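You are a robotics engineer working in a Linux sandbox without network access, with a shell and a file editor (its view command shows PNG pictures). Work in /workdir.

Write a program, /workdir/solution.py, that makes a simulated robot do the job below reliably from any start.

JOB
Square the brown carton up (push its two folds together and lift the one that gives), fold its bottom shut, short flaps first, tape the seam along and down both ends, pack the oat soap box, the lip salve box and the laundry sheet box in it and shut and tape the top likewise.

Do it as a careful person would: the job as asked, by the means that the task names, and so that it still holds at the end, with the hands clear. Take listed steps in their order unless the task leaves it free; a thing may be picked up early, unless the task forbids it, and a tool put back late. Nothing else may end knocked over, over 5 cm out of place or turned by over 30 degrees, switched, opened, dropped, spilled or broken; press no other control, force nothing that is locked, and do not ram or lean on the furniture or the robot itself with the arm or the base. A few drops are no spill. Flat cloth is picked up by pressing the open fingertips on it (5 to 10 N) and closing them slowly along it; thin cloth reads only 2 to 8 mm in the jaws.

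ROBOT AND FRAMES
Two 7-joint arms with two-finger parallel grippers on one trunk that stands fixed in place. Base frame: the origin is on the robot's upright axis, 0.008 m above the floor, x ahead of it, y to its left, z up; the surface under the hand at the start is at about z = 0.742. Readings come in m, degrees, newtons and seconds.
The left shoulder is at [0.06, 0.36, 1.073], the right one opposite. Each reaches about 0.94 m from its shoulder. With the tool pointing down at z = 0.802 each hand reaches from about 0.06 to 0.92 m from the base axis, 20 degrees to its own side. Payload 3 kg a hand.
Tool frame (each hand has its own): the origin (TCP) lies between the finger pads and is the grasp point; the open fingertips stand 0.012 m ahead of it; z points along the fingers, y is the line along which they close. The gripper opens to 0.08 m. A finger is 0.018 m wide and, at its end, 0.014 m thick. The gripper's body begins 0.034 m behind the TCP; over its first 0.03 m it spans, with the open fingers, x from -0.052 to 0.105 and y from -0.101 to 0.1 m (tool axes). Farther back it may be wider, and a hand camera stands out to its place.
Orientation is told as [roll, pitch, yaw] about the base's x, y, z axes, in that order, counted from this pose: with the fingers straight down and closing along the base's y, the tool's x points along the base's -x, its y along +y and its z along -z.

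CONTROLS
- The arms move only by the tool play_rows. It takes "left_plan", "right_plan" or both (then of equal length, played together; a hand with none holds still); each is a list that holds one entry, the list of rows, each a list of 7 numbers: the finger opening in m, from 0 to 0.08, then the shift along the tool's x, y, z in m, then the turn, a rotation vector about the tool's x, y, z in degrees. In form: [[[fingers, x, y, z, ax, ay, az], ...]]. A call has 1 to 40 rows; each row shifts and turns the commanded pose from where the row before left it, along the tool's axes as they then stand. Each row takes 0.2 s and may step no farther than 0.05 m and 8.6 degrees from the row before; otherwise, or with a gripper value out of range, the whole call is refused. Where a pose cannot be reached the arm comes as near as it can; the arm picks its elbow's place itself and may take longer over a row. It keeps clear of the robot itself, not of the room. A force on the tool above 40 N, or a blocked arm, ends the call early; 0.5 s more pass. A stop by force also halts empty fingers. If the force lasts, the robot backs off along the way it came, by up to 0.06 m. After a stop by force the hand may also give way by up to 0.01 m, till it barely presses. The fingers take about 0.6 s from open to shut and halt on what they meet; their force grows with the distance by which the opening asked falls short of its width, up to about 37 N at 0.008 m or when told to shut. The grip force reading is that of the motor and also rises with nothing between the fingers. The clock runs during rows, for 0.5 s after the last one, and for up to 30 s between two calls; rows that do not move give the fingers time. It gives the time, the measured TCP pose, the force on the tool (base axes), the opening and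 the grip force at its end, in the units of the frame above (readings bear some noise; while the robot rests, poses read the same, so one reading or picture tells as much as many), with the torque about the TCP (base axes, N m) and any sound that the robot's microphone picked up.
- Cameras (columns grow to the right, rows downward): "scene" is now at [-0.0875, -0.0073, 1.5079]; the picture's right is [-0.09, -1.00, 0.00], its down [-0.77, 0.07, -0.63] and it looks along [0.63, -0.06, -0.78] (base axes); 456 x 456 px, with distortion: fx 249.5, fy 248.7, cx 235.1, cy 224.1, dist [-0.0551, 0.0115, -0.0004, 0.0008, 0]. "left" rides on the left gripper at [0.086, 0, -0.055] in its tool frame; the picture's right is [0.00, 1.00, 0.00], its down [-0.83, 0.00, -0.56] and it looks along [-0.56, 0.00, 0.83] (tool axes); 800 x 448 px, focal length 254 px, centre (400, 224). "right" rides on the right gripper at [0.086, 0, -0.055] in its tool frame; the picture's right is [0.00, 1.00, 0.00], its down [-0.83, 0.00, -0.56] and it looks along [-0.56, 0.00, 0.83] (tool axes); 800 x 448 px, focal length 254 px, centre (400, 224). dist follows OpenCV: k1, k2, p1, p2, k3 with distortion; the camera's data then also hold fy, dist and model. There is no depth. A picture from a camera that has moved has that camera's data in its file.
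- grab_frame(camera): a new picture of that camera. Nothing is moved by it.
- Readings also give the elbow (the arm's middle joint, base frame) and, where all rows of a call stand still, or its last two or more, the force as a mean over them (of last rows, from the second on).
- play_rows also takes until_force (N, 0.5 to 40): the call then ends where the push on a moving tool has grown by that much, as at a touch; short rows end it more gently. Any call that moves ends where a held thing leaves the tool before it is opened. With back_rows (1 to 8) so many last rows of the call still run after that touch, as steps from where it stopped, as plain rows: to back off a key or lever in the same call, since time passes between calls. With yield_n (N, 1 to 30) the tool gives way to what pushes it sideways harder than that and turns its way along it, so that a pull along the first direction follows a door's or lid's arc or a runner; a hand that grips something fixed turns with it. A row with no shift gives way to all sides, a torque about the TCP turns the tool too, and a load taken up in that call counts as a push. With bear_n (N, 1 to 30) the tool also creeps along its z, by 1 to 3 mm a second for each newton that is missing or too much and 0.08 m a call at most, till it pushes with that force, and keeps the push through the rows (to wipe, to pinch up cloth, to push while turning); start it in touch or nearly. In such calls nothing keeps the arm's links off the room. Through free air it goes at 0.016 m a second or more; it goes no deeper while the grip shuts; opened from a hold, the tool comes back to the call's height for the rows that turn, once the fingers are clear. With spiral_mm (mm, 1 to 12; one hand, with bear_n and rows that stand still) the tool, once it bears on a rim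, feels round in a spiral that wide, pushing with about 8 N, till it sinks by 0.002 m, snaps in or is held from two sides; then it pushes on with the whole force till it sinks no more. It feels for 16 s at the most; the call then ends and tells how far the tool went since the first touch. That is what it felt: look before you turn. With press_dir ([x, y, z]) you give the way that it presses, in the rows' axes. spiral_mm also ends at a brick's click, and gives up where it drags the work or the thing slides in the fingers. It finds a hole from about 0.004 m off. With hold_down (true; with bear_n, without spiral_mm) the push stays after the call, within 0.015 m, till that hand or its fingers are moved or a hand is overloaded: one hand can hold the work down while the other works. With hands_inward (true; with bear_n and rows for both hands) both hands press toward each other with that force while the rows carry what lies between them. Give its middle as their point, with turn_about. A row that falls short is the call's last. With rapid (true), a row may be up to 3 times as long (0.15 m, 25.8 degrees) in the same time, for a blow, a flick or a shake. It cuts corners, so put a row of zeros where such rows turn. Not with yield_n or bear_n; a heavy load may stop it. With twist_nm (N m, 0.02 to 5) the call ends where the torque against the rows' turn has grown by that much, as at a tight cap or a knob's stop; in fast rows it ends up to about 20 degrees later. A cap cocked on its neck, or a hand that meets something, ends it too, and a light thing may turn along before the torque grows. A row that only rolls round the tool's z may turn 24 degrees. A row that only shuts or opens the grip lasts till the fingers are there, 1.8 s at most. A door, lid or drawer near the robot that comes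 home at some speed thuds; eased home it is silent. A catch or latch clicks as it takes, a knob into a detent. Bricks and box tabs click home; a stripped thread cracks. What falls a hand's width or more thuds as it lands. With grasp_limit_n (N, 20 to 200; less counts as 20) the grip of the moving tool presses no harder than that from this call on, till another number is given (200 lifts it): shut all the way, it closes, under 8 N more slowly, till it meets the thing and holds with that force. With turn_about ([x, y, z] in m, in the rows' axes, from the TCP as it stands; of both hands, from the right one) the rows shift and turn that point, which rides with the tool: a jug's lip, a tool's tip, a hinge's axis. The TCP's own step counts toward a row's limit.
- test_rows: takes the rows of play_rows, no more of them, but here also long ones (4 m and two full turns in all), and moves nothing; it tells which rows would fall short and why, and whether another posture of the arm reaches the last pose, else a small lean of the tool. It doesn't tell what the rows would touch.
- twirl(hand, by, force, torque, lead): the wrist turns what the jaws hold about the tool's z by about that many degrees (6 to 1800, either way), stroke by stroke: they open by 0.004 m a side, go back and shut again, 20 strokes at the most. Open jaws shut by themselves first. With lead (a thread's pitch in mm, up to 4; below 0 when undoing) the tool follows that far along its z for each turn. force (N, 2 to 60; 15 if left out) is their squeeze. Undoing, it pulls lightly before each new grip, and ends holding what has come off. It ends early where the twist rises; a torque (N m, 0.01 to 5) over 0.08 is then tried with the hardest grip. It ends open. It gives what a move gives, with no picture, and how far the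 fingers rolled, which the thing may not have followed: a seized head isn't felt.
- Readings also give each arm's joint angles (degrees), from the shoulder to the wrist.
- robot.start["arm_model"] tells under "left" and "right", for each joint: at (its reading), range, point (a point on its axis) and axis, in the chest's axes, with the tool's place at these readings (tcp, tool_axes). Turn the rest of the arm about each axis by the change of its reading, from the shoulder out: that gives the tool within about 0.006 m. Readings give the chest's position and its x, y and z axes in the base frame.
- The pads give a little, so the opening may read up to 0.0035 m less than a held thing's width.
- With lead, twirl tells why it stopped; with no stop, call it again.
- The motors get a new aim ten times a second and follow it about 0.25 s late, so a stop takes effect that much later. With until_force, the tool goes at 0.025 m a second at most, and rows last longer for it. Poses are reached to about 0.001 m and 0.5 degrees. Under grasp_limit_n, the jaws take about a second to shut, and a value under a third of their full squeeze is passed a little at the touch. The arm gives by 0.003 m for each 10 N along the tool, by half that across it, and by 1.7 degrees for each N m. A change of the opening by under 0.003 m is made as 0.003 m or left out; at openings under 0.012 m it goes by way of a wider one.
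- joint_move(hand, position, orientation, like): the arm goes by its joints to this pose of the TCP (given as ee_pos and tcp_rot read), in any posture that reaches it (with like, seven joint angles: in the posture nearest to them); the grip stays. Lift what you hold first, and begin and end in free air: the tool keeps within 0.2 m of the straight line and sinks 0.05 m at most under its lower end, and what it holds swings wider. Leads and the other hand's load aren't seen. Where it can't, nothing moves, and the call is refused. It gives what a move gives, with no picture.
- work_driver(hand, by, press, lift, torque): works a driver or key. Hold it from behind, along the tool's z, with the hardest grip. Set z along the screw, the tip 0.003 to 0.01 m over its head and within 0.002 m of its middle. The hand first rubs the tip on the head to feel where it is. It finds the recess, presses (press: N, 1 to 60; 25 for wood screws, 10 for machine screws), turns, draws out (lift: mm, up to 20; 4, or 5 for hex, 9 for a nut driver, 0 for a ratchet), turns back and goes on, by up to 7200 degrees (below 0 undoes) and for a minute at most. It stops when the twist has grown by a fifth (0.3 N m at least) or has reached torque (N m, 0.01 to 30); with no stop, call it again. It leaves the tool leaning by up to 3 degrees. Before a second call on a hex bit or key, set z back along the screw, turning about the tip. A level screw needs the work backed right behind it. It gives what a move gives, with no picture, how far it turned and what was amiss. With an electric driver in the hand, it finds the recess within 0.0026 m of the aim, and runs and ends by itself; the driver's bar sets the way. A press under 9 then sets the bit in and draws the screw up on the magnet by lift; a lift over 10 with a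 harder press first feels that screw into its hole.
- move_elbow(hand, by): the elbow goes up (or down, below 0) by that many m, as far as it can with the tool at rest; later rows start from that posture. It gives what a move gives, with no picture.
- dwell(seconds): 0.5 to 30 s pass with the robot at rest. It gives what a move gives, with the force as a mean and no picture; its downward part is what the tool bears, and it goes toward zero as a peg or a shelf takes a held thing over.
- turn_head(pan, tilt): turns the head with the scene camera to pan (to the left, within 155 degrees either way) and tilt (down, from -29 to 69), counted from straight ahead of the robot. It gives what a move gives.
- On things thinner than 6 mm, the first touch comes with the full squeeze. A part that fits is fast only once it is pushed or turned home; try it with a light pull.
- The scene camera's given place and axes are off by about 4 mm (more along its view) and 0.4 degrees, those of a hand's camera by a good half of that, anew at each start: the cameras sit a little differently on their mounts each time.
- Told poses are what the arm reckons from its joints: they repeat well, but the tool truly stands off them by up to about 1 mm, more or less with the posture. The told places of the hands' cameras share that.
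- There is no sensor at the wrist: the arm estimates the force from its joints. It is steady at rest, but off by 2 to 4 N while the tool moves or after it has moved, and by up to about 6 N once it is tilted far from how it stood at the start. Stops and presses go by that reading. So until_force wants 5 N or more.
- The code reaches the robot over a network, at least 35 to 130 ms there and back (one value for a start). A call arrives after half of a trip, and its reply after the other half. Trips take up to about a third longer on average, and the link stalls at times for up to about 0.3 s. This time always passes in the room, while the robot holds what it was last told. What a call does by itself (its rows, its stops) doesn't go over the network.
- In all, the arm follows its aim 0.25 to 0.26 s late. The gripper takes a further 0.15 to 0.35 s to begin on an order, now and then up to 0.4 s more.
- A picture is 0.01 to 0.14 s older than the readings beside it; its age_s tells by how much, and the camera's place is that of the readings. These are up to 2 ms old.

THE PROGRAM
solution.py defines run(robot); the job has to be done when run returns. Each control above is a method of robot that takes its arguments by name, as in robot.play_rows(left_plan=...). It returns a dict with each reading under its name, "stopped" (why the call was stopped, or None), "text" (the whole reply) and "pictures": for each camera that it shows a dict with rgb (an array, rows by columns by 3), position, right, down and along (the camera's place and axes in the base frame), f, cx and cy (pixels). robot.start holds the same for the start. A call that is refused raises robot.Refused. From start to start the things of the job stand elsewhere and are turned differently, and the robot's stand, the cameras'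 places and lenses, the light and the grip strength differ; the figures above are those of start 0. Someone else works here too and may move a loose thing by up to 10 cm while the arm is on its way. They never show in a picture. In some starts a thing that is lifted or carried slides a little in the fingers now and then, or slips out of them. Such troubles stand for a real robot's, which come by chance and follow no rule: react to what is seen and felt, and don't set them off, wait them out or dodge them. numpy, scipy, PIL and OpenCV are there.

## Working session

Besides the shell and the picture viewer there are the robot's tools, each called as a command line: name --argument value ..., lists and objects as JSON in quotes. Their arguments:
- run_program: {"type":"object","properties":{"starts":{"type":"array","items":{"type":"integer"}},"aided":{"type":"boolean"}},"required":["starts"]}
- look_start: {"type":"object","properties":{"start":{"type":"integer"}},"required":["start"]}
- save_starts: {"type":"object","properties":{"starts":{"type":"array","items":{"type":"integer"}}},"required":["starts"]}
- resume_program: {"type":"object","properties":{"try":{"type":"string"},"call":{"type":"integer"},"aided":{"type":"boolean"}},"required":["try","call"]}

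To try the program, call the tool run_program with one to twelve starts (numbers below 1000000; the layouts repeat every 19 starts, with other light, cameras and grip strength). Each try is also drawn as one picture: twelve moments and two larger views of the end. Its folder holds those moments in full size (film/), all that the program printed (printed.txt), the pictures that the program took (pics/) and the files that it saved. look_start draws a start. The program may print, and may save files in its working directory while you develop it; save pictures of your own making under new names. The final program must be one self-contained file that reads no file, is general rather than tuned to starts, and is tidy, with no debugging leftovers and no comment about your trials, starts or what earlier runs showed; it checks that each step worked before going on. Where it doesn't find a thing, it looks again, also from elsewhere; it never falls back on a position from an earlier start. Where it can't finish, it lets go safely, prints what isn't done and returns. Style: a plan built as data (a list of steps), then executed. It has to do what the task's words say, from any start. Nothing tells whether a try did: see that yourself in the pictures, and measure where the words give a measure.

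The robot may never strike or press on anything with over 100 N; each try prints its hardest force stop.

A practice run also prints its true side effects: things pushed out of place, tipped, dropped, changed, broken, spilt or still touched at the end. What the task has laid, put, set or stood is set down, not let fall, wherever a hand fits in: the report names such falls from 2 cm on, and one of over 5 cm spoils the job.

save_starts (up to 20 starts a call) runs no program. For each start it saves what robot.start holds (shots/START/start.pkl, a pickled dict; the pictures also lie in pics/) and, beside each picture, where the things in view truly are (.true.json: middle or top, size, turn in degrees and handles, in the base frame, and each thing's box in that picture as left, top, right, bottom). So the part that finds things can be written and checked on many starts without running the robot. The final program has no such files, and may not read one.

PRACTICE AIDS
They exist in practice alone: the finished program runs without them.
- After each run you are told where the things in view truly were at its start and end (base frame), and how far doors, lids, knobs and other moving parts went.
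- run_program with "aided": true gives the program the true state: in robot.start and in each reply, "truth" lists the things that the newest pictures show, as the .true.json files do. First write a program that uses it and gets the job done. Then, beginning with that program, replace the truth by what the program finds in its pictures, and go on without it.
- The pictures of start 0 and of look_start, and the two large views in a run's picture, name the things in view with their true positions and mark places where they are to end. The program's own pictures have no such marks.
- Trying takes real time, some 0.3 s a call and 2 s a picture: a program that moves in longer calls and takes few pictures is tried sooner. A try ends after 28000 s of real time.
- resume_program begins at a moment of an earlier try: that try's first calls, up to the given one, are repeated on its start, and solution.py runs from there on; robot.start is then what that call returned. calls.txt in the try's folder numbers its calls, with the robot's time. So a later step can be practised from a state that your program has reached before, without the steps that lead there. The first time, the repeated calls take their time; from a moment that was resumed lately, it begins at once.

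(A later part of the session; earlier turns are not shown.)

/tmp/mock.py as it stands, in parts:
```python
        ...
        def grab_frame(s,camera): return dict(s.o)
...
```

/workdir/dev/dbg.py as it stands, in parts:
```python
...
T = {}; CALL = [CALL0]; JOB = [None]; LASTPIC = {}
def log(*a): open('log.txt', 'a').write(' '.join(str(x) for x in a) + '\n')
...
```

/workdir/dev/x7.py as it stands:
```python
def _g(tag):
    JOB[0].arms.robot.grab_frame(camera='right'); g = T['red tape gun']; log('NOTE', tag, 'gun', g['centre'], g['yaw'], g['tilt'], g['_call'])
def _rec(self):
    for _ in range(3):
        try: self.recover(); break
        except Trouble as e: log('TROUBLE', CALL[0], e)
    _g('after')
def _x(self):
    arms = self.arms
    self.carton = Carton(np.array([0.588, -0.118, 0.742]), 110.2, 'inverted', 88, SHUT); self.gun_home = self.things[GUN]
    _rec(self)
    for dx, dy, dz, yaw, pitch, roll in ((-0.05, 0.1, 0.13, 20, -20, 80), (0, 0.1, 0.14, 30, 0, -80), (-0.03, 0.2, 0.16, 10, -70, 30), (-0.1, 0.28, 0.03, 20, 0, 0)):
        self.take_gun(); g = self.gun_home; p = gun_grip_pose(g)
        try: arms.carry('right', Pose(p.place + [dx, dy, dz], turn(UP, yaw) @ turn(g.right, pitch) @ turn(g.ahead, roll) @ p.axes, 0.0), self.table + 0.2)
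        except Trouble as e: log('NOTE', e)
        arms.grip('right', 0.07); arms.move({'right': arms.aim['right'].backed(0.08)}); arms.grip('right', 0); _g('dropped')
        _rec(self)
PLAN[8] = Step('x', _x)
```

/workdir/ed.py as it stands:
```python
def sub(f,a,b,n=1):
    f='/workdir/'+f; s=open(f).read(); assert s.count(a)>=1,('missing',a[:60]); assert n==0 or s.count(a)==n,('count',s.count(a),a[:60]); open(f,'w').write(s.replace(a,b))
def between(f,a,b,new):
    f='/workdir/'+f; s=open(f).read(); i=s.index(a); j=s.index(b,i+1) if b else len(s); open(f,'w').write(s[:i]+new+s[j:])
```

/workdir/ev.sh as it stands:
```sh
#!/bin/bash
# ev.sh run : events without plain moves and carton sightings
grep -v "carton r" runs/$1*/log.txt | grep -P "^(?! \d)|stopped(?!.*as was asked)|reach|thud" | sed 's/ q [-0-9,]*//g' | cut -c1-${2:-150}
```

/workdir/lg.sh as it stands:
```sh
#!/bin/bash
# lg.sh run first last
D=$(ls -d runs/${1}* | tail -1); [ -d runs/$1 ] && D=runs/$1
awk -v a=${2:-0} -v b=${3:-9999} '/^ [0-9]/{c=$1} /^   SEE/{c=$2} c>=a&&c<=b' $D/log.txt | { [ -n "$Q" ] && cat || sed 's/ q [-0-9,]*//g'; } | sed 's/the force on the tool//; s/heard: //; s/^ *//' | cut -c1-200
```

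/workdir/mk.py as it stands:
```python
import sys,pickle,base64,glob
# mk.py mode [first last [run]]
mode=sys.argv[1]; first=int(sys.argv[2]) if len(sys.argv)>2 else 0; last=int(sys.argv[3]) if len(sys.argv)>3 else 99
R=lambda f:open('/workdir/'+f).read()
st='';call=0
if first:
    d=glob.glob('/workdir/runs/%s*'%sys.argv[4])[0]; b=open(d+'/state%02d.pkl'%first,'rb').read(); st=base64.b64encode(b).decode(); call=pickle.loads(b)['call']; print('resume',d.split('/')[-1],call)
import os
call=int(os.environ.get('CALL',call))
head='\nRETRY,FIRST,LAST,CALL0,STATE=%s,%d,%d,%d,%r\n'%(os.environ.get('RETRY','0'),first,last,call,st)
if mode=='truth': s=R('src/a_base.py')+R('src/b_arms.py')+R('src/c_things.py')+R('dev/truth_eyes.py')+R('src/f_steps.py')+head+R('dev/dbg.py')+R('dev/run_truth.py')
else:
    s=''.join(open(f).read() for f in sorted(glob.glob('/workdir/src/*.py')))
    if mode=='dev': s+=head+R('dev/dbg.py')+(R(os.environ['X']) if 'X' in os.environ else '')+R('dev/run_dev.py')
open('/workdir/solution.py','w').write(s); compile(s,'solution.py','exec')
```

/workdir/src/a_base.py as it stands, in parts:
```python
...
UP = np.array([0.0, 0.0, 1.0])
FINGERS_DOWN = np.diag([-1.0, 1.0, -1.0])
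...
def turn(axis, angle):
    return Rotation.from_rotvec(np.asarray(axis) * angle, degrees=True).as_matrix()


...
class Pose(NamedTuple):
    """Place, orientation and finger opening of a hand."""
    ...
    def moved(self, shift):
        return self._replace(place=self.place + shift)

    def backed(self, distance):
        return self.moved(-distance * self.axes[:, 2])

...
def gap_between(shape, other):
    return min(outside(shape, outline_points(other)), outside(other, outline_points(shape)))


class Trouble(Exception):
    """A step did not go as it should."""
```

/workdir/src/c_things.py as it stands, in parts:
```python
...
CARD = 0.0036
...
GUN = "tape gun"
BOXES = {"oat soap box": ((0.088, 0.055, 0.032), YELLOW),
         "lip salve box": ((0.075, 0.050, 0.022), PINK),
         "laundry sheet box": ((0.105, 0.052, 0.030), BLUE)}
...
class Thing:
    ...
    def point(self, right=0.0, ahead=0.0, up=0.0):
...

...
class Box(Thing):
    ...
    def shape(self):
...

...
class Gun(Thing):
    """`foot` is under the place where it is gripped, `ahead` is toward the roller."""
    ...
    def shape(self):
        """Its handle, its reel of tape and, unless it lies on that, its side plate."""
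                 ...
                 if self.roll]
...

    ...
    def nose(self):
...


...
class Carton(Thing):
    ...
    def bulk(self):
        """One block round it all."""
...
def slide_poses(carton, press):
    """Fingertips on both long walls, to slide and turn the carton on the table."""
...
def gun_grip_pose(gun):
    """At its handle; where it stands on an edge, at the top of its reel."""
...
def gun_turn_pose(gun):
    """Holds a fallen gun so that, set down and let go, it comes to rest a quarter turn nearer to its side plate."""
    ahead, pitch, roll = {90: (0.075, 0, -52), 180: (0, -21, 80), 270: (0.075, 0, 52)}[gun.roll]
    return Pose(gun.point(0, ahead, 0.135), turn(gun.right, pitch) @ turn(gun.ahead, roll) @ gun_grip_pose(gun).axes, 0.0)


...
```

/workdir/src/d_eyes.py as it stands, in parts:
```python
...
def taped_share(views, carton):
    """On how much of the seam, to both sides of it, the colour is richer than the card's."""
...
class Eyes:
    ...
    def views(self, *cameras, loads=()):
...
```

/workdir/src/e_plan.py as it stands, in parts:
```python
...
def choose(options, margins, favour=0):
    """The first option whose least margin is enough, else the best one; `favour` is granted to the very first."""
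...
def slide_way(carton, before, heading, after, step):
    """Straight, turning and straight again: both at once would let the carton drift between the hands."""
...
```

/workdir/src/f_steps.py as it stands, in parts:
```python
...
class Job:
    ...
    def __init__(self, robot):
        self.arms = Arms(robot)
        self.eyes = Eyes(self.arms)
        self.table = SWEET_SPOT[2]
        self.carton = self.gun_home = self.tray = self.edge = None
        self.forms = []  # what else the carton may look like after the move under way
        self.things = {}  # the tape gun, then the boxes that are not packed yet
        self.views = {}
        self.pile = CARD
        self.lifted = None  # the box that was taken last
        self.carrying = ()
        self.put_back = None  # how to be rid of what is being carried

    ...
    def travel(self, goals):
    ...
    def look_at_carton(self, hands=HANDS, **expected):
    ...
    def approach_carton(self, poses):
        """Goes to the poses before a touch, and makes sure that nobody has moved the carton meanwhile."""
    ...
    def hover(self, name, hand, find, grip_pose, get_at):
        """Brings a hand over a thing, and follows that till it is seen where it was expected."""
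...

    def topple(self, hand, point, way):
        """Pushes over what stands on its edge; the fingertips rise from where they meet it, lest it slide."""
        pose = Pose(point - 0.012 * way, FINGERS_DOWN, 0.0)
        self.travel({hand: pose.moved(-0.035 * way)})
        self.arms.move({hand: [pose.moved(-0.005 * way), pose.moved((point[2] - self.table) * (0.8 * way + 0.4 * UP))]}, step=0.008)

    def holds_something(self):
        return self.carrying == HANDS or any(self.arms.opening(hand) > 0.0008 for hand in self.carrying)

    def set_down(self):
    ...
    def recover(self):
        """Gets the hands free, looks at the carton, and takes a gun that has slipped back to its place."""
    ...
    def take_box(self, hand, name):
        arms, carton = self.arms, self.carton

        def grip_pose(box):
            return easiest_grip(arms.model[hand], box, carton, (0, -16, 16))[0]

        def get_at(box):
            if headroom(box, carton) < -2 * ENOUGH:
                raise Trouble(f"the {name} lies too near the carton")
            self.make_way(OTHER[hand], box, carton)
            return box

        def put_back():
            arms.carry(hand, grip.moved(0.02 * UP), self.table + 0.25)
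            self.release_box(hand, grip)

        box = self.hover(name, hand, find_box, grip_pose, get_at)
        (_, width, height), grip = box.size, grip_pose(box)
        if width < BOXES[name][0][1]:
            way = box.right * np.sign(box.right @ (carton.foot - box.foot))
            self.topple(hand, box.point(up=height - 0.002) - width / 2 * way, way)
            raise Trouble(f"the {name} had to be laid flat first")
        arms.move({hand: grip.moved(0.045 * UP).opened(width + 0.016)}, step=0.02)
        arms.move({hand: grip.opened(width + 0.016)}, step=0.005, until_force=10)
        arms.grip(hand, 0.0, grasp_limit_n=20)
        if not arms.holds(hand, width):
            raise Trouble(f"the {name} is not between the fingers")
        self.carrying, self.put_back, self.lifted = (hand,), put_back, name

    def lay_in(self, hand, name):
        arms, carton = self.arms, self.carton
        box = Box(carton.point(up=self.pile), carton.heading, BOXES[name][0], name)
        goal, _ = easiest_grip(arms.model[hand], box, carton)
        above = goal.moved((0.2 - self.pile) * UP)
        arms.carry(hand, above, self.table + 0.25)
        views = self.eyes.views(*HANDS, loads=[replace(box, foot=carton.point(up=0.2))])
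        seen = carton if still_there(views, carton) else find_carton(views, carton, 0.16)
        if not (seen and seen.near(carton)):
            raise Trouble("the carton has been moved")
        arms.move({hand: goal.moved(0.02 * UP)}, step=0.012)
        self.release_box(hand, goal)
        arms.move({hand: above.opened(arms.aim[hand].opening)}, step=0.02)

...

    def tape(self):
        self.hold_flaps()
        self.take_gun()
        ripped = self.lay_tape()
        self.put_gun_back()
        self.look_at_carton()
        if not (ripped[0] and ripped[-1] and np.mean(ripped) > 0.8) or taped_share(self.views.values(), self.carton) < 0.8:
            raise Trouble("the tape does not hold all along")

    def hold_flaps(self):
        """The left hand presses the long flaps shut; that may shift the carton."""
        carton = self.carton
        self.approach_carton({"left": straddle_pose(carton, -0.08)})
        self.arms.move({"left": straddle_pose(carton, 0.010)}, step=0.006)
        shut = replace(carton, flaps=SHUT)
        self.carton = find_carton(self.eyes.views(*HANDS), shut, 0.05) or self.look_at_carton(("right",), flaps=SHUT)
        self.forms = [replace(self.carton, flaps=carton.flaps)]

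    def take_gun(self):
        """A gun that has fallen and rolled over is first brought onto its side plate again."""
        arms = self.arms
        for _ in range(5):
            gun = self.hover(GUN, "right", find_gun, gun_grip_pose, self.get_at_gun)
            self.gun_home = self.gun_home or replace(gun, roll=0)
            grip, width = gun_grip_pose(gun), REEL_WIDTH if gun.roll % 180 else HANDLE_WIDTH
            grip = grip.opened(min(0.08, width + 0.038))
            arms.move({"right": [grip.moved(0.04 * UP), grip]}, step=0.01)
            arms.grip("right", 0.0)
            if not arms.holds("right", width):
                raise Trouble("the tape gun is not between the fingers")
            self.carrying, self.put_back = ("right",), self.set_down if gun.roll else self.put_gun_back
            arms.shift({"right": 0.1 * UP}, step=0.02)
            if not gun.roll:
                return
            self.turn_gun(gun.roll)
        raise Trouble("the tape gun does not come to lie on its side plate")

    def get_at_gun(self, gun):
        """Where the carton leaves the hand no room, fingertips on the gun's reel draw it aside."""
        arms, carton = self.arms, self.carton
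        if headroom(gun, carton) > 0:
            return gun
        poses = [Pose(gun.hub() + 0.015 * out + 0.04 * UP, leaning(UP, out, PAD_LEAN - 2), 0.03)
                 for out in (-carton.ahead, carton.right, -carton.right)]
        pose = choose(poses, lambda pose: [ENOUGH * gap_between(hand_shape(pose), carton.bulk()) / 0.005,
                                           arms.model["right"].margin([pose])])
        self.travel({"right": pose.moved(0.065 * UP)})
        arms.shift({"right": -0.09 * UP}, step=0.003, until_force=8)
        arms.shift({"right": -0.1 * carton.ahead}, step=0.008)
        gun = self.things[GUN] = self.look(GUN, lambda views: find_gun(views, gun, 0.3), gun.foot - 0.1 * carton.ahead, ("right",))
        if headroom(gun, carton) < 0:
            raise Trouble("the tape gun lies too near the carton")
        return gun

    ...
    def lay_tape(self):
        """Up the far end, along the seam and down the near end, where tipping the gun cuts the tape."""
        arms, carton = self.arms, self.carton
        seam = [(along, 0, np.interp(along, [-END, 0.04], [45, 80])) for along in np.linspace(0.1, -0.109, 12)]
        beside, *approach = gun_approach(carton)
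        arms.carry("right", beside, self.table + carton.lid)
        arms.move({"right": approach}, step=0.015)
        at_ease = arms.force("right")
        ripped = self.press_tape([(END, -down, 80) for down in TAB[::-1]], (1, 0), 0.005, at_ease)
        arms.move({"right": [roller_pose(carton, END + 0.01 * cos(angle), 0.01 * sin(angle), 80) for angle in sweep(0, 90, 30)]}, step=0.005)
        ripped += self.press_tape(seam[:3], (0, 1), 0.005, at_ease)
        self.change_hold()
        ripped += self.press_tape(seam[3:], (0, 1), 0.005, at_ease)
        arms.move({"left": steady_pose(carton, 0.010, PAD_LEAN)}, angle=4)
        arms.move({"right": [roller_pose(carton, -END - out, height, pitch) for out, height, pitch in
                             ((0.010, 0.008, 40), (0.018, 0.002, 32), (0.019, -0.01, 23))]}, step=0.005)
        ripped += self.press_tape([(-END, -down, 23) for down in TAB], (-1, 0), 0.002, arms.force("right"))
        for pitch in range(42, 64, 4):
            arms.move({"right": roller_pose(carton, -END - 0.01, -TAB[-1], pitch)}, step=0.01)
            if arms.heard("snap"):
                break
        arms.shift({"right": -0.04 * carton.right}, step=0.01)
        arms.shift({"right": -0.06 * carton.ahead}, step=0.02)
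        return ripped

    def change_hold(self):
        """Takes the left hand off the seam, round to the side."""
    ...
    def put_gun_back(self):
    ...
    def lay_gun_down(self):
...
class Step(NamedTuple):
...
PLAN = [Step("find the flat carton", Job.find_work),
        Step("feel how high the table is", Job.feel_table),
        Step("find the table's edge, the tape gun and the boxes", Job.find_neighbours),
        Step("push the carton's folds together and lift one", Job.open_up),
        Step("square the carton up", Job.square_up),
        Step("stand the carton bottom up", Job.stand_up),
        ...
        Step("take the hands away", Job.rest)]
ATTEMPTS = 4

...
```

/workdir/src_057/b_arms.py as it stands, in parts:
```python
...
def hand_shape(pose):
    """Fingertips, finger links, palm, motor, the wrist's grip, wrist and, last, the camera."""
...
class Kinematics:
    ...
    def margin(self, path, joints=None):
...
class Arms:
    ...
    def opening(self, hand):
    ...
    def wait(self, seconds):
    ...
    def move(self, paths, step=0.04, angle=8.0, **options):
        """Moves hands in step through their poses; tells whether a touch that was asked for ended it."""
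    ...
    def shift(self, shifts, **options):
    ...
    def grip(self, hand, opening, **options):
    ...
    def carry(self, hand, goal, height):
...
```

```bash
cd /workdir && ./lg.sh 064_start57 255 300 | sed 's/| l [-0-9,]* F [-0-9,]* w[0-9.]* //' | cut -c1-130 | head -60
```

```text
255 t511 | r 786,-609,956 F 0,0,1 w79.8
SEE 256 gun r0.16 true (716,-621,742) 12.0 roll 90 err NONE 
257 t514 | r 749,-596,1072 F -0,1,-2 w79.8
258 t517 | r 649,-739,1094 F -0,-0,-0 w79.8
SEE 259 gun r0.6 true (716,-621,742) 12.0 roll 90 err -1,-0,1/-0.8 q0.77,0.91
260 t521 | r 750,-595,1073 F 1,-1,1 w79.8
261 t524 | r 786,-609,956 F 0,1,1 w79.8
262 t527 | r 785,-608,841 F -1,-1,1 w79.8
263 t528 | r 785,-608,841 F -1,-0,0 w49.9
264 t530 | r 786,-608,941 F -0,-1,-3 w49.9
265 t534 | r 790,-591,878 F -0,-1,-3 w49.9
266 t538 | r 790,-590,820 F 0,-2,0 w49.9 stopped in row 17 (right hand):  changed by as much as was asked; the commanded pose now 
267 t539 | r 790,-590,819 F 1,-2,0 w80.0
268 t541 | r 787,-512,881 F 1,-2,0 w79.8
269 t542 | r 788,-514,1073 F -0,-2,0 w79.8
270 t544 | r 715,-593,1072 F 0,-0,-1 w79.8
271 t546 | r 715,-594,888 F 0,-0,4 w79.8
SEE 272 gun r0.16 true (720,-651,742) 10.0 roll 0 err -0,1,1/0.5 q0.87,0.93
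273 t549 | r 714,-594,1072 F -0,-0,-1 w79.8
274 t550 | r 719,-650,1073 F -0,1,0 w79.8
275 t552 | r 720,-650,887 F -2,0,0 w79.8
SEE 276 gun r0.16 true (720,-651,742) 10.0 roll 0 err 0,1,1/0.7 q0.83,0.96
277 t556 | r 720,-651,772 F -1,-1,2 w59.8
278 t558 | r 720,-651,772 F 1,-0,1 w22.1
279 t559 | r 720,-650,871 F 0,1,-4 w22.1
280 t562 | r 715,-594,821 F -0,-1,-2 w22.1
281 t565 | r 715,-594,772 F -1,0,-3 w22.1
282 t566 | r 715,-594,772 F -1,1,0 w60.0
283 t568 | r 714,-593,1073 F 0,-0,1 w60.0
284 t571 | r 440,-501,1103 F -1,-4,1 w60.0
285 t572 | r 440,-500,1103 F -1,-2,2 w80.0
NOTE after gun [0.754, -0.627, 0.771] 10.0 0 276
287 t575 | r 715,-594,1072 F -2,-2,0 w80.0
288 t576 | r 714,-594,887 F -1,-0,2 w80.0
SEE 289 gun r0.16 true (716,-594,742) 2.0 roll 0 err -1,1,1/0.8 q0.81,0.96
290 t580 | r 716,-593,771 F -0,-1,2 w60.0
291 t582 | r 715,-593,772 F -4,-1,11 w22.1
292 t584 | r 715,-593,871 F -1,0,-5 w22.1
293 t587 | r 665,-493,903 F -2,1,-4 w22.1
294 t589 | r 665,-493,900 F -2,3,-0 w70.2
295 t590 | r 666,-494,902 F -2,3,-1 w70.2 right hand out of reach, approached as far as the arm can: row 1 (row 1: the arm is stre
TROUBLE 8 #295 _x the right hand could not reach its pose
STOPPED
```

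```bash
cd /workdir && export OMP_NUM_THREADS=1 && python3 - <<'E'
from ed import *
sub('src/c_things.py','''    ahead, pitch, roll = {90: (0.075, 0, -52), 180: (0, -21, 80), 270: (0.075, 0, 52)}[gun.roll]
    return Pose(gun.point(0, ahead, 0.135),''','''    spot, pitch, roll = {90: ((-0.055, 0.075), 0, -52), 180: ((0, 0), -21, 80), 270: ((0, 0.075), 0, 52)}[gun.roll]
    return Pose(gun.point(*spot, 0.135),''')
sub('src/f_steps.py','self.hover(GUN, "right", find_gun, gun_grip_pose, self.get_at_gun)','self.hover(GUN, "right", find_gun, lambda gun: gun_grip_pose(replace(gun, roll=0)), self.get_at_gun)')
sub('dev/x7.py','((-0.05, 0.1, 0.13, 20, -20, 80), (0, 0.1, 0.14, 30, 0, -80), (-0.03, 0.2, 0.16, 10, -70, 30), (-0.1, 0.28, 0.03, 20, 0, 0))','((-0.05, 0.1, 0.11, -55, -20, 80), (-0.05, 0.1, 0.14, -55, 0, 130), (-0.03, 0.2, 0.19, 10, -70, 30), (-0.1, 0.30, 0.05, 20, 0, 20))')
sub('dev/x7.py',"arms.move({'right': arms.aim['right'].backed(0.08)})","arms.move({'right': arms.aim['right'].backed(0.06)})")
E
X=dev/x7.py CALL=238 python3 mk.py dev 8 8 063_start57
```

```text
resume 063_start57 103
```

resume_program --try "063_start57" --call 238 --aided true

```text
start 57: the program ran to its end; ended at 724 s after 141 calls; force stops 0; side effects: none; picture: runs/065_start57/film.png
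truly, at the start (base frame, m): brown carton middle [0.635, -0.165, 0.744], turned -86.0 degrees; oat soap box middle [0.562, 0.257, 0.762], turned -156.0 degrees; brown carton inside top [0.59, -0.168, 0.821], turned -86.0 degrees; lip salve box middle [0.592, 0.178, 0.757], turned -165.0 degrees; laundry sheet box middle [0.619, 0.103, 0.761], turned -158.0 degrees; toiletries tray middle [0.59, 0.182, 0.747], turned -160.0 degrees; brown carton back bottom flap middle [0.558, -0.321, 0.753], turned to 0.0 degrees (shut 90.0, open 0.0); brown carton front bottom flap middle [0.546, -0.171, 0.744], turned to 0.0 degrees (shut 90.0, open 0.0); brown carton left bottom flap middle [0.548, -0.136, 0.751], turned to 0.0 degrees (shut 90.0, open 0.0); orange t-shirt middle [0.924, 0.31, 0.778], its own corners (two of the hem, then the upper outer ends) [[0.937, 0.232, 0.748], [0.922, 0.303, 0.748], [1.017, 0.369, 0.747], [0.854, 0.248, 0.747]], the middle of its top edge [0.939, 0.396, 0.751], 21% lying open; brown carton back wall middle [0.646, -0.314, 0.753], turned to 178.0 degrees (shut 90.0, open 0.0); washing tub middle [0.934, 0.308, 0.777], turned -84.0 degrees; brown carton left wall middle [0.632, -0.13, 0.751], turned to 2.0 degrees (shut 90.0, open 0.0); brown carton back top flap middle [0.735, -0.307, 0.753], turned to 0.0 degrees (shut 90.0, open 0.0); brown carton left top flap middle [0.717, -0.123, 0.751], turned to 0.0 degrees (shut 90.0, open 0.0); brown carton front top flap middle [0.724, -0.158, 0.744], turned to 0.0 degrees (shut 90.0, open 0.0)
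truly, at the end (base frame, m): brown carton middle [0.612, -0.19, 0.869], turned 20.0 degrees; oat soap box middle [0.562, 0.257, 0.762], turned -156.0 degrees; brown carton inside top [0.586, -0.118, 0.913], turned 20.0 degrees; lip salve box middle [0.592, 0.178, 0.757], turned -165.0 degrees; laundry sheet box middle [0.619, 0.103, 0.761], turned -158.0 degrees; red tape gun middle [0.576, -0.446, 0.787], turned 8.0 degrees; brown carton front bottom flap middle [0.599, -0.155, 0.919], turned to 90.3 degrees (shut 90.0, open 0.0); brown carton front top flap middle [0.612, -0.19, 0.78], turned to 1.4 degrees (shut 90.0, open 0.0); brown carton left bottom flap middle [0.519, -0.144, 0.916], turned to 90.0 degrees (shut 90.0, open 0.0); toiletries tray middle [0.59, 0.182, 0.747], turned -160.0 degrees; brown carton left wall middle [0.483, -0.156, 0.869], turned to 88.1 degrees (shut 90.0, open 0.0); brown carton back wall middle [0.564, -0.045, 0.869], turned to 91.9 degrees (shut 90.0, open 0.0); brown carton right wall middle [0.693, -0.079, 0.869], turned to 88.1 degrees (shut 90.0, open 0.0); brown carton back bottom flap middle [0.577, -0.08, 0.919], turned to 90.3 degrees (shut 90.0, open 0.0); carton leaflet middle [1.0, -0.207, 0.875], turned -89.0 degrees; brown carton left top flap middle [0.483, -0.156, 0.784], turned to 0.1 degrees (shut 90.0, open 0.0)
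truly, parts that move: brown carton back bottom flap turns from 90 (shut) to 0 (open) degrees: 0 at the start, 0 to 90.3 on the way, 90.3 at the end; brown carton front bottom flap turns from 90 (shut) to 0 (open) degrees: 0 at the start, 0 to 90.3 on the way, 90.3 at the end; brown carton left bottom flap turns from 90 (shut) to 0 (open) degrees: 0 at the start, 0 to 90 on the way, 90 at the end; brown carton back wall turns from 90 (shut) to 0 (open) degrees: 178 at the start, 91.9 to 178 on the way, 91.9 at the end; brown carton left wall turns from 90 (shut) to 0 (open) degrees: 2 at the start, 2 to 88.1 on the way, 88.1 at the end; brown carton back top flap turns from 90 (shut) to 0 (open) degrees: 0 at the start, 0 to 0.6 on the way, 0.6 at the end; brown carton left top flap turns from 90 (shut) to 0 (open) degrees: 0 at the start, 0 to 0.1 on the way, 0.1 at the end; brown carton front top flap turns from 90 (shut) to 0 (open) degrees: 0 at the start, 0 to 1.4 on the way, 1.4 at the end
```

```bash
cd /workdir && ./ev.sh 065 110; Q=1 ./lg.sh 065_start57 374 377 | cut -c1-180; cat runs/063_start57/printed.txt | head -3; grep -c . runs/065_start57/calls.txt
```

```text
STEP 8 x call 238 t483
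   SEE 252 gun r0.16 true (722,-631,742) 22.0 roll 0 err -1,0,1/-0.4 q0.82,0.94
   SEE 256 gun r0.16 true (722,-631,742) 22.0 roll 0 err -0,1,1/-0.2 q0.89,0.96
NOTE after gun [0.75, -0.602, 0.771] 22.0 0 256
   SEE 269 gun r0.16 true (714,-593,742) 2.0 roll 0 err 0,1,1/0.4 q0.82,0.97
 273 t546 | r 683,-530,943 F 0,2,1 w0.0 stopped in row 14 (right hand): the held thing left the tool; the comm
NOTE stopped in row 14 (right hand): the held thing left the tool; the commanded pose is now the measured one
NOTE dropped gun [0.766, -0.453, 0.771] -75.0 0 277
   SEE 291 gun r0.16 true (739,-422,742) -75.0 roll 0 err NONE 
   SEE 294 gun r0.6 true (739,-422,742) -75.0 roll 0 err -1,1,1/0.2 q0.82,0.96
   SEE 297 gun r0.16 true (739,-422,742) -75.0 roll 0 err -0,1,1/0.6 q0.92,0.97
 300 t592 | r 740,-421,872 F 1,1,-0 w0.0 stopped in row 5 (right hand): the held thing left the tool; the comm
TROUBLE 300 stopped in row 5 (right hand): the held thing left the tool; the commanded pose is now the measure
   SEE 314 gun r0.16 true (697,-403,742) -70.0 roll 0 err -1,1,1/0.0 q0.83,0.92
   SEE 318 gun r0.16 true (697,-403,742) -70.0 roll 0 err -1,1,1/0.1 q0.92,0.95
NOTE after gun [0.726, -0.432, 0.771] -70.0 0 318
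   SEE 331 gun r0.16 true (715,-593,742) 2.0 roll 0 err -1,1,1/0.6 q0.83,0.97
 335 t657 | r 696,-556,942 F 0,1,0 w0.0 heard: thud stopped in row 9 (right hand): the held thing left the too
NOTE stopped in row 9 (right hand): the held thing left the tool; the commanded pose is now the measured one
NOTE dropped gun [0.743, -0.486, 0.771] -32.0 0 339
   SEE 353 gun r0.16 true (702,-481,742) -32.0 roll 0 err 0,1,1/0.6 q0.92,0.94
   SEE 357 gun r0.16 true (702,-481,742) -32.0 roll 0 err -1,1,1/0.3 q0.92,0.95
NOTE after gun [0.743, -0.486, 0.771] -32.0 0 357
   SEE 370 gun r0.16 true (715,-592,742) 3.0 roll 0 err 0,1,1/0.1 q0.83,0.97
 374 t721 | r 697,-483,954 F -0,-1,-3 w22.1 right hand out of reach, approached as far as the arm can: row 9 (
NOTE the right hand could not reach its pose
 376 t723 | r 698,-482,953 F -1,-1,3 w70.4 right hand out of reach, approached as far as the arm can: row 1 (r
TROUBLE 8 #376 _x the right hand could not reach its pose
STOPPED
374 t721 | r 697,-483,954 F -0,-1,-3 w22.1 q -13,71,1,21,4,128,-8 right hand out of reach, approached as far as the arm can: row 9 (row 9: the arm is stretched; short by 0.007 m an
NOTE the right hand could not reach its pose
375 t723 | r 698,-482,953 F -1,-1,1 w70.4 q -12,70,0,23,4,127,-8
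376 t723 | r 698,-482,953 F -1,-1,3 w70.4 q -12,68,0,26,4,126,-8 right hand out of reach, approached as far as the arm can: row 1 (row 1: the arm is stretched; short by 0.029 m and
TROUBLE 8 #376 _x the right hand could not reach its pose
STOPPED
379
```

```bash
cd /workdir && export OMP_NUM_THREADS=1 && python3 - <<'E'
from ed import *
between('src/f_steps.py','    def tape(self):','    def hold_flaps','''    def tape(self):
        def holds():
            return self.tape_laid and taped_share(self.views.values(), self.carton) > 0.8

        if not holds():
            self.hold_flaps()
            self.take_gun()
            self.lay_tape()
            self.put_gun_back()
            self.look_at_carton()
            if not holds():
                raise Trouble("the tape does not hold all along")
        self.tape_laid = False

''')
sub('src/f_steps.py','''                break
        arms.shift({"right": -0.04 * carton.right}, step=0.01)
        arms.shift({"right": -0.06 * carton.ahead}, step=0.02)
        return ripped
''','''                break
        self.tape_laid = ripped[0] and ripped[-1] and np.mean(ripped) > 0.8
        arms.shift({"right": -0.04 * carton.right}, step=0.01)
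        arms.shift({"right": -0.06 * carton.ahead}, step=0.02)
''')
sub('src/f_steps.py','''        self.pile = CARD
''','''        self.tape_laid = False  # by what was heard
        self.pile = CARD
''')
sub('src/f_steps.py','ATTEMPTS = 4','ATTEMPTS = 8')
E
cat > dev/x8.py <<'E'
def _g(tag):
    JOB[0].arms.robot.grab_frame(camera='right'); g = T['red tape gun']; log('NOTE', tag, 'gun', g['centre'], g['yaw'], g['tilt'], g['_call'])
def _rec(self):
    for _ in range(3):
        try: self.recover(); break
        except Trouble as e: log('TROUBLE', CALL[0], e)
def _put(self, pitch, roll, ahead=0):
    arms = self.arms; home = self.gun_home
    P = lambda g: Pose(g.point(0, ahead, 0.135), turn(g.right, pitch) @ turn(g.ahead, roll) @ gun_grip_pose(g).axes, 0.0)
    g = choose([Gun(home.foot, home.heading + c) for c in sorted(range(-80, 81, 20), key=abs)], lambda g: [arms.model['right'].margin([P(g), P(g).backed(0.1)]), 500 * gap_between(hand_shape(P(g).backed(0.1)), self.carton.bulk())])
    arms.carry('right', P(g), self.table + 0.2); self.set_down(); arms.grip('right', min(0.08, arms.opening('right') + 0.038)); arms.move({'right': arms.aim['right'].backed(0.1)}); _g('put')
def _x(self):
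    arms = self.arms
    self.take_gun(); _put(self, 21, -80)
    self.turn_gun = lambda roll: (_put(self, 0, -52, 0.075), self.__dict__.pop('turn_gun'))
    _rec(self)
    for ahead, right in ((-0.15, -0.05),):
        self.take_gun(); c = self.carton; g = Gun(c.point(right, ahead), c.heading - 90)
        arms.carry('right', gun_grip_pose(g).moved(0.17 * UP), self.table + 0.25); arms.grip('right', 0.07); arms.wait(1); arms.grip('right', 0); _g('dropped')
        _rec(self)
PLAN[8] = Step('x', _x)
E
X=dev/x8.py python3 mk.py dev 8 8 063_start56
```

```text
resume 063_start56 127
```

resume_program --try "063_start56" --call 127 --aided true

```text
start 56: the program ran to its end; ended at 639 s after 181 calls; force stops 0; side effects: none; picture: runs/066_start56/film.png
truly, at the start (base frame, m): brown carton middle [0.559, -0.207, 0.746], turned -59.0 degrees; oat soap box middle [0.503, 0.209, 0.764], turned -131.0 degrees; brown carton inside top [0.521, -0.23, 0.823], turned -59.0 degrees; lip salve box middle [0.562, 0.149, 0.759], turned -140.0 degrees; laundry sheet box middle [0.619, 0.093, 0.763], turned -133.0 degrees; toiletries tray middle [0.559, 0.152, 0.749], turned -135.0 degrees; brown carton left bottom flap middle [0.468, -0.221, 0.753], turned to 0.0 degrees (shut 90.0, open 0.0); brown carton front bottom flap middle [0.483, -0.253, 0.746], turned to 0.0 degrees (shut 90.0, open 0.0); brown carton back bottom flap middle [0.56, -0.382, 0.755], turned to 0.0 degrees (shut 90.0, open 0.0); brown carton left wall middle [0.541, -0.177, 0.753], turned to 2.0 degrees (shut 90.0, open 0.0); brown carton back wall middle [0.636, -0.336, 0.755], turned to 178.0 degrees (shut 90.0, open 0.0); brown carton left top flap middle [0.613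, -0.133, 0.753], turned to 0.0 degrees (shut 90.0, open 0.0); brown carton front top flap middle [0.635, -0.161, 0.746], turned to 0.0 degrees (shut 90.0, open 0.0); brown carton back top flap middle [0.712, -0.29, 0.755], turned to 0.0 degrees (shut 90.0, open 0.0); red tape gun middle [0.679, -0.523, 0.773], turned -3.0 degrees
truly, at the end (base frame, m): brown carton middle [0.566, -0.191, 0.871], turned -19.0 degrees; oat soap box middle [0.503, 0.209, 0.764], turned -131.0 degrees; brown carton inside top [0.591, -0.118, 0.916], turned -19.0 degrees; lip salve box middle [0.562, 0.149, 0.759], turned -140.0 degrees; laundry sheet box middle [0.619, 0.093, 0.763], turned -133.0 degrees; toiletries tray middle [0.559, 0.152, 0.749], turned -135.0 degrees; brown carton front bottom flap middle [0.576, -0.162, 0.945], turned to 52.0 degrees (shut 90.0, open 0.0); brown carton back bottom flap middle [0.611, -0.075, 0.945], turned to 51.9 degrees (shut 90.0, open 0.0); brown carton left bottom flap middle [0.524, -0.095, 0.919], turned to 88.4 degrees (shut 90.0, open 0.0); red tape gun middle [0.678, -0.522, 0.773], turned -3.0 degrees; brown carton left wall middle [0.488, -0.082, 0.871], turned to 88.2 degrees (shut 90.0, open 0.0); brown carton back wall middle [0.621, -0.047, 0.871], turned to 91.8 degrees (shut 90.0, open 0.0)
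truly, parts that move: brown carton left bottom flap turns from 90 (shut) to 0 (open) degrees: 0 at the start, 0 to 142.8 on the way, 88.4 at the end; brown carton front bottom flap turns from 90 (shut) to 0 (open) degrees: 0 at the start, 0 to 90.3 on the way, 52 at the end; brown carton back bottom flap turns from 90 (shut) to 0 (open) degrees: 0 at the start, -0.4 to 90.3 on the way, 51.9 at the end; brown carton left wall turns from 90 (shut) to 0 (open) degrees: 2 at the start, 2 to 134.2 on the way, 88.2 at the end; brown carton back wall turns from 90 (shut) to 0 (open) degrees: 178 at the start, 45.8 to 178 on the way, 91.8 at the end; brown carton left top flap turns from 90 (shut) to 0 (open) degrees: 0 at the start, 0 to 0.1 on the way, 0.1 at the end; brown carton front top flap turns from 90 (shut) to 0 (open) degrees: 0 at the start, -0.5 to 1.1 on the way, -0.5 at the end; brown carton back top flap turns from 90 (shut) to 0 (open) degrees: 0 at the start, 0 to 1.2 on the way, 1.2 at the end
```

```bash
cd /workdir && ./ev.sh 066 120
```

```text
STEP 8 x call 127 t277
   SEE 130 gun r0.16 true (641,-537,744) -3.0 roll 0 err -0,-1,1/-0.0 q0.76,0.94
NOTE put gun [0.63, -0.466, 0.813] 5.0 90 138
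   SEE 152 gun r0.16 true (550,-473,744) 5.0 roll 270 err NONE 
   SEE 155 gun r0.6 true (550,-473,744) 5.0 roll 270 err NONE 
   SEE 157 gun r0.6 true (550,-473,744) 5.0 roll 270 err -3,-1,1/1.6 q0.70,0.86
   SEE 160 gun r0.16 true (550,-473,744) 5.0 roll 270 err NONE 
   SEE 163 gun r0.6 true (550,-473,744) 5.0 roll 270 err -3,-1,1/0.9 q0.71,0.88
NOTE put gun [0.678, -0.555, 0.772] 18.0 176 173
   SEE 177 gun r0.16 true (636,-548,744) 17.0 roll 180 err NONE 
   SEE 180 gun r0.6 true (634,-544,744) 17.0 roll 180 err 1,-4,1/0.6 q0.63,0.89
   SEE 183 gun r0.16 true (633,-542,744) 17.0 roll 180 err -0,1,1/-0.0 q0.85,0.87
   SEE 187 gun r0.16 true (632,-541,744) 17.0 roll 180 err -1,-0,1/-0.4 q0.86,0.87
   SEE 198 gun r0.16 true (569,-590,744) 3.0 roll 270 err -3,0,1/0.1 q0.80,0.83
   SEE 202 gun r0.16 true (569,-590,744) 3.0 roll 270 err NONE 
   SEE 205 gun r0.6 true (569,-590,744) 3.0 roll 270 err -4,-1,1/0.8 q0.68,0.88
   SEE 218 gun r0.16 true (630,-536,744) -23.0 roll 0 err -0,0,1/0.0 q0.72,0.94
   SEE 222 gun r0.16 true (630,-536,744) -23.0 roll 0 err -0,-0,1/0.4 q0.87,0.93
   SEE 234 gun r0.16 true (640,-538,744) -3.0 roll 0 err -0,0,1/0.3 q0.74,0.94
NOTE dropped gun [0.525, -0.306, 0.772] -13.0 176 242
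   SEE 256 gun r0.16 true (493,-281,744) -13.0 roll 180 err NONE 
   SEE 259 gun r0.6 true (493,-281,744) -13.0 roll 180 err NONE 
   SEE 261 gun r0.6 true (493,-281,744) -13.0 roll 180 err -0,-6,1/2.3 q0.59,0.90
   SEE 264 gun r0.16 true (493,-281,744) -13.0 roll 180 err -1,-0,1/0.4 q0.78,0.86
   SEE 275 gun r0.16 true (577,-585,744) 6.0 roll 270 err -3,1,1/0.7 q0.81,0.81
   SEE 279 gun r0.16 true (577,-585,744) 6.0 roll 270 err NONE 
   SEE 282 gun r0.6 true (577,-585,744) 6.0 roll 270 err -3,-1,1/1.1 q0.67,0.88
   SEE 295 gun r0.16 true (632,-535,744) -25.0 roll 0 err -1,0,1/0.1 q0.74,0.84
   SEE 299 gun r0.16 true (632,-535,744) -25.0 roll 0 err -0,-0,1/0.3 q0.88,0.95
STOPPED
```

```bash
cd /workdir && ./lg.sh 066_start56 188 196 | cut -c1-100;  ./lg.sh 066_start56 208 216 | cut -c1-100; grep "table 0" runs/063*/log.txt | cut -c1-100; grep -m1 "gun r" runs/063*/log.txt | cut -c1-90
```

```text
188 t405 | r 604,-548,773 F 0,-1,-0 w60.0
189 t406 | r 604,-548,773 F 1,-1,0 w22.0
190 t408 | r 604,-549,873 F 1,-1,-6 w22.0
191 t413 | r 641,-538,881 F -2,-2,-6 w22.0
192 t415 | r 640,-537,863 F -2,-1,-4 w22.0 stopped in row 6 (right hand):  changed by as much as was
193 t416 | r 641,-537,864 F -2,-1,-3 w60.0
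194 t418 | r 608,-630,880 F -2,-0,-3 w60.0
195 t419 | r 608,-630,1075 F -3,-2,-2 w60.0
196 t421 | r 641,-537,1075 F 0,-1,-1 w60.0
208 t446 | r 645,-586,841 F 1,-0,-0 w80.0
209 t447 | r 645,-586,841 F -1,1,1 w54.0
210 t449 | r 644,-586,940 F 1,-1,-6 w54.0
211 t453 | r 716,-542,880 F -3,-1,-7 w54.0
212 t457 | r 716,-542,820 F -2,-2,-6 w54.0 stopped in row 17 (right hand):  changed by as much as wa
213 t458 | r 716,-542,820 F -2,-2,-3 w80.0
214 t460 | r 712,-621,881 F -2,-0,-2 w80.0
215 t462 | r 664,-601,1076 F -2,-1,-3 w80.0
216 t463 | r 640,-538,1075 F 1,-1,-2 w80.0
runs/063_start52/log.txt:   table 0.7414 edge (401,-120,741) 4.0 true 0.7410
runs/063_start53/log.txt:   table 0.7583 edge (526,-274,758) 3.0 true 0.7580
runs/063_start54/log.txt:   table 0.7545 edge (424,-339,754) -6.0 true 0.7540
runs/063_start56/log.txt:   table 0.7450 edge (386,-286,745) 4.0 true 0.7440
runs/063_start57/log.txt:   table 0.7426 edge (448,-260,743) 6.0 true 0.7420
runs/063_start58/log.txt:   table 0.7599 edge (412,-139,760) 7.0 true 0.7600
runs/063_start52/log.txt:   SEE 13 gun r0.5 true (586,-471,741) -12.0 roll 0 err NONE 
runs/063_start53/log.txt:   SEE 12 gun r0.5 true (810,-579,758) -7.0 roll 0 err 5,1,0/0.1 
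runs/063_start54/log.txt:   SEE 12 gun r0.5 true (656,-704,754) 2.0 roll 0 err 0,-1,0/-0.1
runs/063_start56/log.txt:   SEE 12 gun r0.5 true (641,-537,744) -3.0 roll 0 err -0,-1,1/-0
runs/063_start57/log.txt:   SEE 12 gun r0.5 true (716,-595,742) 2.0 roll 0 err -1,2,1/0.2 
runs/063_start58/log.txt:   SEE 29 gun r0.5 true (644,-477,760) -10.0 roll 0 err NONE 
```

```bash
cd /workdir && export OMP_NUM_THREADS=1 && python3 - <<'E'
from ed import *
sub('src/c_things.py','180: ((0, 0), -21, 80)','180: ((-0.05, 0.04), -21, 80)')
between('src/f_steps.py','    def topple(','    def holds_something','')
sub('src/f_steps.py','''        (_, width, height), grip = box.size, grip_pose(box)
        if width < BOXES[name][0][1]:
            way = box.right * np.sign(box.right @ (carton.foot - box.foot))
            self.topple(hand, box.point(up=height - 0.002) - width / 2 * way, way)
''','''        width, grip = box.size[1], grip_pose(box)
        if width < BOXES[name][0][1]:
            self.topple(hand, box)
''')
sub('src/f_steps.py','''    def lay_in(self''','''    def topple(self, hand, box):
        """Pushes over a box that stands on its edge; the fingertips rise from where they meet it, lest it slide."""
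        _, width, height = box.size
        way = box.right * np.sign(box.right @ (self.tray.foot - box.foot))
        pose = Pose(box.point(up=height - 0.002) - (width / 2 + 0.012) * way, FINGERS_DOWN, 0.0)
        self.travel({hand: pose.moved(-0.02 * way)})
        self.arms.move({hand: [pose.moved(-0.005 * way), pose.moved(height * (0.8 * way + 0.2 * UP))]}, step=0.008)

    def lay_in(self''')
E
cat > dev/x9.py <<'E'
def _rec(self):
    for _ in range(3):
        try: self.recover(); break
        except Trouble as e: log('TROUBLE', CALL[0], e)
def _x(self):
    arms = self.arms
    for right, turned, gap in ((-0.05, 0, 0.01), (0.0, -30, 0.01)):
        self.take_gun(); c = self.carton; home = self.gun_home
        g = self.gun_home = Gun(c.point(right, -0.215), c.heading - 90 + turned); self.lay_gun_down(); self.gun_home = home
        d = gap_between(c.bulk(), np.vstack([g.shape(), g.nose()])) - gap; log('NOTE slide', d)
        way = slide_way(c, -d, c.heading, 0, 4); self.approach_carton(slide_poses(c, -0.022))
        arms.move({'right': arms.aim['right'].moved(0.1 * UP - 0.15 * c.ahead)})
        arms.move({'left': [slide_poses(p, 0.001)['left'] for p in way]}, step=0.006); arms.move({'left': slide_poses(way[-1], -0.022)['left']})
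        _rec(self)
PLAN[8] = Step('x', _x)
E
X=dev/x9.py python3 mk.py dev 8 8 063_start56
```

```text
resume 063_start56 127
```

resume_program --try "063_start56" --call 127 --aided true

```text
start 56: the program ran to its end; ended at 437 s after 78 calls; force stops 1, the hardest at 40 N; side effects: none; picture: runs/067_start56/film.png
truly, at the start (base frame, m): brown carton middle [0.559, -0.207, 0.746], turned -59.0 degrees; oat soap box middle [0.503, 0.209, 0.764], turned -131.0 degrees; brown carton inside top [0.521, -0.23, 0.823], turned -59.0 degrees; lip salve box middle [0.562, 0.149, 0.759], turned -140.0 degrees; laundry sheet box middle [0.619, 0.093, 0.763], turned -133.0 degrees; toiletries tray middle [0.559, 0.152, 0.749], turned -135.0 degrees; brown carton left bottom flap middle [0.468, -0.221, 0.753], turned to 0.0 degrees (shut 90.0, open 0.0); brown carton front bottom flap middle [0.483, -0.253, 0.746], turned to 0.0 degrees (shut 90.0, open 0.0); brown carton back bottom flap middle [0.56, -0.382, 0.755], turned to 0.0 degrees (shut 90.0, open 0.0); brown carton left wall middle [0.541, -0.177, 0.753], turned to 2.0 degrees (shut 90.0, open 0.0); brown carton back wall middle [0.636, -0.336, 0.755], turned to 178.0 degrees (shut 90.0, open 0.0); brown carton left top flap middle [0.613, -0.133, 0.753], turned to 0.0 degrees (shut 90.0, open 0.0); brown carton front top flap middle [0.635, -0.161, 0.746], turned to 0.0 degrees (shut 90.0, open 0.0); brown carton back top flap middle [0.712, -0.29, 0.755], turned to 0.0 degrees (shut 90.0, open 0.0); red tape gun middle [0.679, -0.523, 0.773], turned -3.0 degrees
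truly, at the end (base frame, m): brown carton middle [0.549, -0.233, 0.871], turned -20.0 degrees; oat soap box middle [0.503, 0.209, 0.764], turned -131.0 degrees; brown carton inside top [0.576, -0.161, 0.916], turned -20.0 degrees; lip salve box middle [0.562, 0.149, 0.759], turned -140.0 degrees; laundry sheet box middle [0.619, 0.093, 0.763], turned -133.0 degrees; red tape gun middle [0.511, -0.312, 0.773], turned -19.0 degrees; brown carton front top flap middle [0.549, -0.232, 0.782], turned to 1.1 degrees (shut 90.0, open 0.0); brown carton front bottom flap middle [0.559, -0.205, 0.945], turned to 52.0 degrees (shut 90.0, open 0.0); brown carton right top flap middle [0.683, -0.201, 0.786], turned to 0.0 degrees (shut 90.0, open 0.0); brown carton right wall middle [0.683, -0.2, 0.871], turned to 88.2 degrees (shut 90.0, open 0.0); brown carton right bottom flap middle [0.647, -0.186, 0.918], turned to 88.9 degrees (shut 90.0, open 0.0); brown carton left top flap middle [0.473, -0.123, 0.786], turned to 0.1 degrees (shut 90.0, open 0.0); brown carton left bottom flap middle [0.508, -0.137, 0.919], turned to 88.4 degrees (shut 90.0, open 0.0); brown carton left wall middle [0.473, -0.123, 0.871], turned to 88.2 degrees (shut 90.0, open 0.0); brown carton back top flap middle [0.606, -0.091, 0.782], turned to 0.4 degrees (shut 90.0, open 0.0); brown carton back wall middle [0.606, -0.091, 0.871], turned to 91.8 degrees (shut 90.0, open 0.0)
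truly, parts that move: brown carton left bottom flap turns from 90 (shut) to 0 (open) degrees: 0 at the start, 0 to 88.4 on the way, 88.4 at the end; brown carton front bottom flap turns from 90 (shut) to 0 (open) degrees: 0 at the start, 0 to 52 on the way, 52 at the end; brown carton back bottom flap turns from 90 (shut) to 0 (open) degrees: 0 at the start, 0 to 52 on the way, 51.9 at the end; brown carton left wall turns from 90 (shut) to 0 (open) degrees: 2 at the start, 2 to 88.2 on the way, 88.2 at the end; brown carton back wall turns from 90 (shut) to 0 (open) degrees: 178 at the start, 91.8 to 178 on the way, 91.8 at the end; brown carton left top flap turns from 90 (shut) to 0 (open) degrees: 0 at the start, 0 to 0.1 on the way, 0.1 at the end; brown carton front top flap turns from 90 (shut) to 0 (open) degrees: 0 at the start, 0 to 1.1 on the way, 1.1 at the end; brown carton back top flap turns from 90 (shut) to 0 (open) degrees: 0 at the start, 0 to 0.4 on the way, 0.4 at the end
```

```bash
cd /workdir && ./ev.sh 067 120
```

```text
STEP 8 x call 127 t277
   SEE 130 gun r0.16 true (641,-537,744) -3.0 roll 0 err 0,-0,1/-0.0 q0.74,0.94
NOTE slide 0.03484027902630638
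   SEE 164 gun r0.3 true (471,-312,744) -20.0 roll 0 err 2,-1,1/1.5 q0.82,0.91
TROUBLE 164 the tape gun lies too near the carton
   SEE 181 gun r0.3 true (471,-312,744) -20.0 roll 0 err 1,-0,1/1.6 q0.82,0.93
TROUBLE 181 the tape gun lies too near the carton
   SEE 198 gun r0.3 true (469,-315,744) -19.0 roll 0 err 2,-1,1/1.5 q0.83,0.92
TROUBLE 198 the tape gun lies too near the carton
 202 t437 | r 544,-328,813 F 0,-2,-2 w29.7 stopped in row 1 (right hand): the force on the tool passed its limit at 40 N
TROUBLE 8 #202 _x take_gun hover get_at_gun shift stopped in row 1 (right hand): the force on the tool passed its limit 
STOPPED
```

```bash
cd /workdir && (./lg.sh 067_start56 157 162; ./lg.sh 067_start56 176 178; ./lg.sh 067_start56 193 195;  ./lg.sh 067_start56 200 202) | cut -c1-110
```

```text
157 t337 | r 544,-328,1075 F 0,-0,-2 w80.0
158 t339 | r 544,-328,880 F 0,-2,-1 w30.4
159 t345 | r 545,-328,813 F -0,-1,-2 w30.4 stopped in row 25 (right hand):  changed by as much as was asked; t
160 t348 | r 510,-421,813 F 0,0,-2 w30.4
161 t351 | r 509,-421,1075 F -0,-2,-1 w30.4
162 t353 | r 460,-539,1096 F 1,-1,-1 w30.4
176 t381 | r 547,-326,814 F 1,-2,-0 w30.2 stopped in row 24 (right hand):  changed by as much as was asked; th
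177 t385 | r 512,-420,814 F -0,-1,-2 w30.2
178 t387 | r 511,-420,1075 F -1,-2,-2 w30.2
193 t415 | r 546,-326,813 F -1,-1,0 w30.2 stopped in row 25 (right hand):  changed by as much as was asked; th
194 t418 | r 511,-419,813 F -0,0,-1 w30.2
195 t421 | r 512,-420,1074 F -1,-1,-1 w30.2
200 t431 | r 545,-328,880 F 0,-1,-1 w29.7
201 t436 | r 545,-328,813 F 1,-2,-1 w29.8 stopped in row 25 (right hand):  changed by as much as was asked; th
202 t437 | r 544,-328,813 F 0,-2,-2 w29.7 stopped in row 1 (right hand):  passed its limit at 40 N (the readin
TROUBLE 8 #202 _x take_gun hover get_at_gun shift stopped in row 1 (right hand):  passed its limit at 40 N (th
STOPPED
```

```bash
cd /workdir && export OMP_NUM_THREADS=1 && python3 - <<'E'
from ed import *
sub('src/f_steps.py','''        self.travel({"right": pose.moved(0.065 * UP)})
        arms.shift({"right": -0.09 * UP}, step=0.003, until_force=8)
''','''        self.travel({"right": pose.moved(0.04 * UP)})
        arms.shift({"right": -0.05 * UP}, step=0.0015, until_force=8)
        arms.shift({"right": -0.003 * UP}, step=0.001)
''')
E
X=dev/x9.py python3 mk.py dev 8 8 063_start56
```

```text
resume 063_start56 127
```

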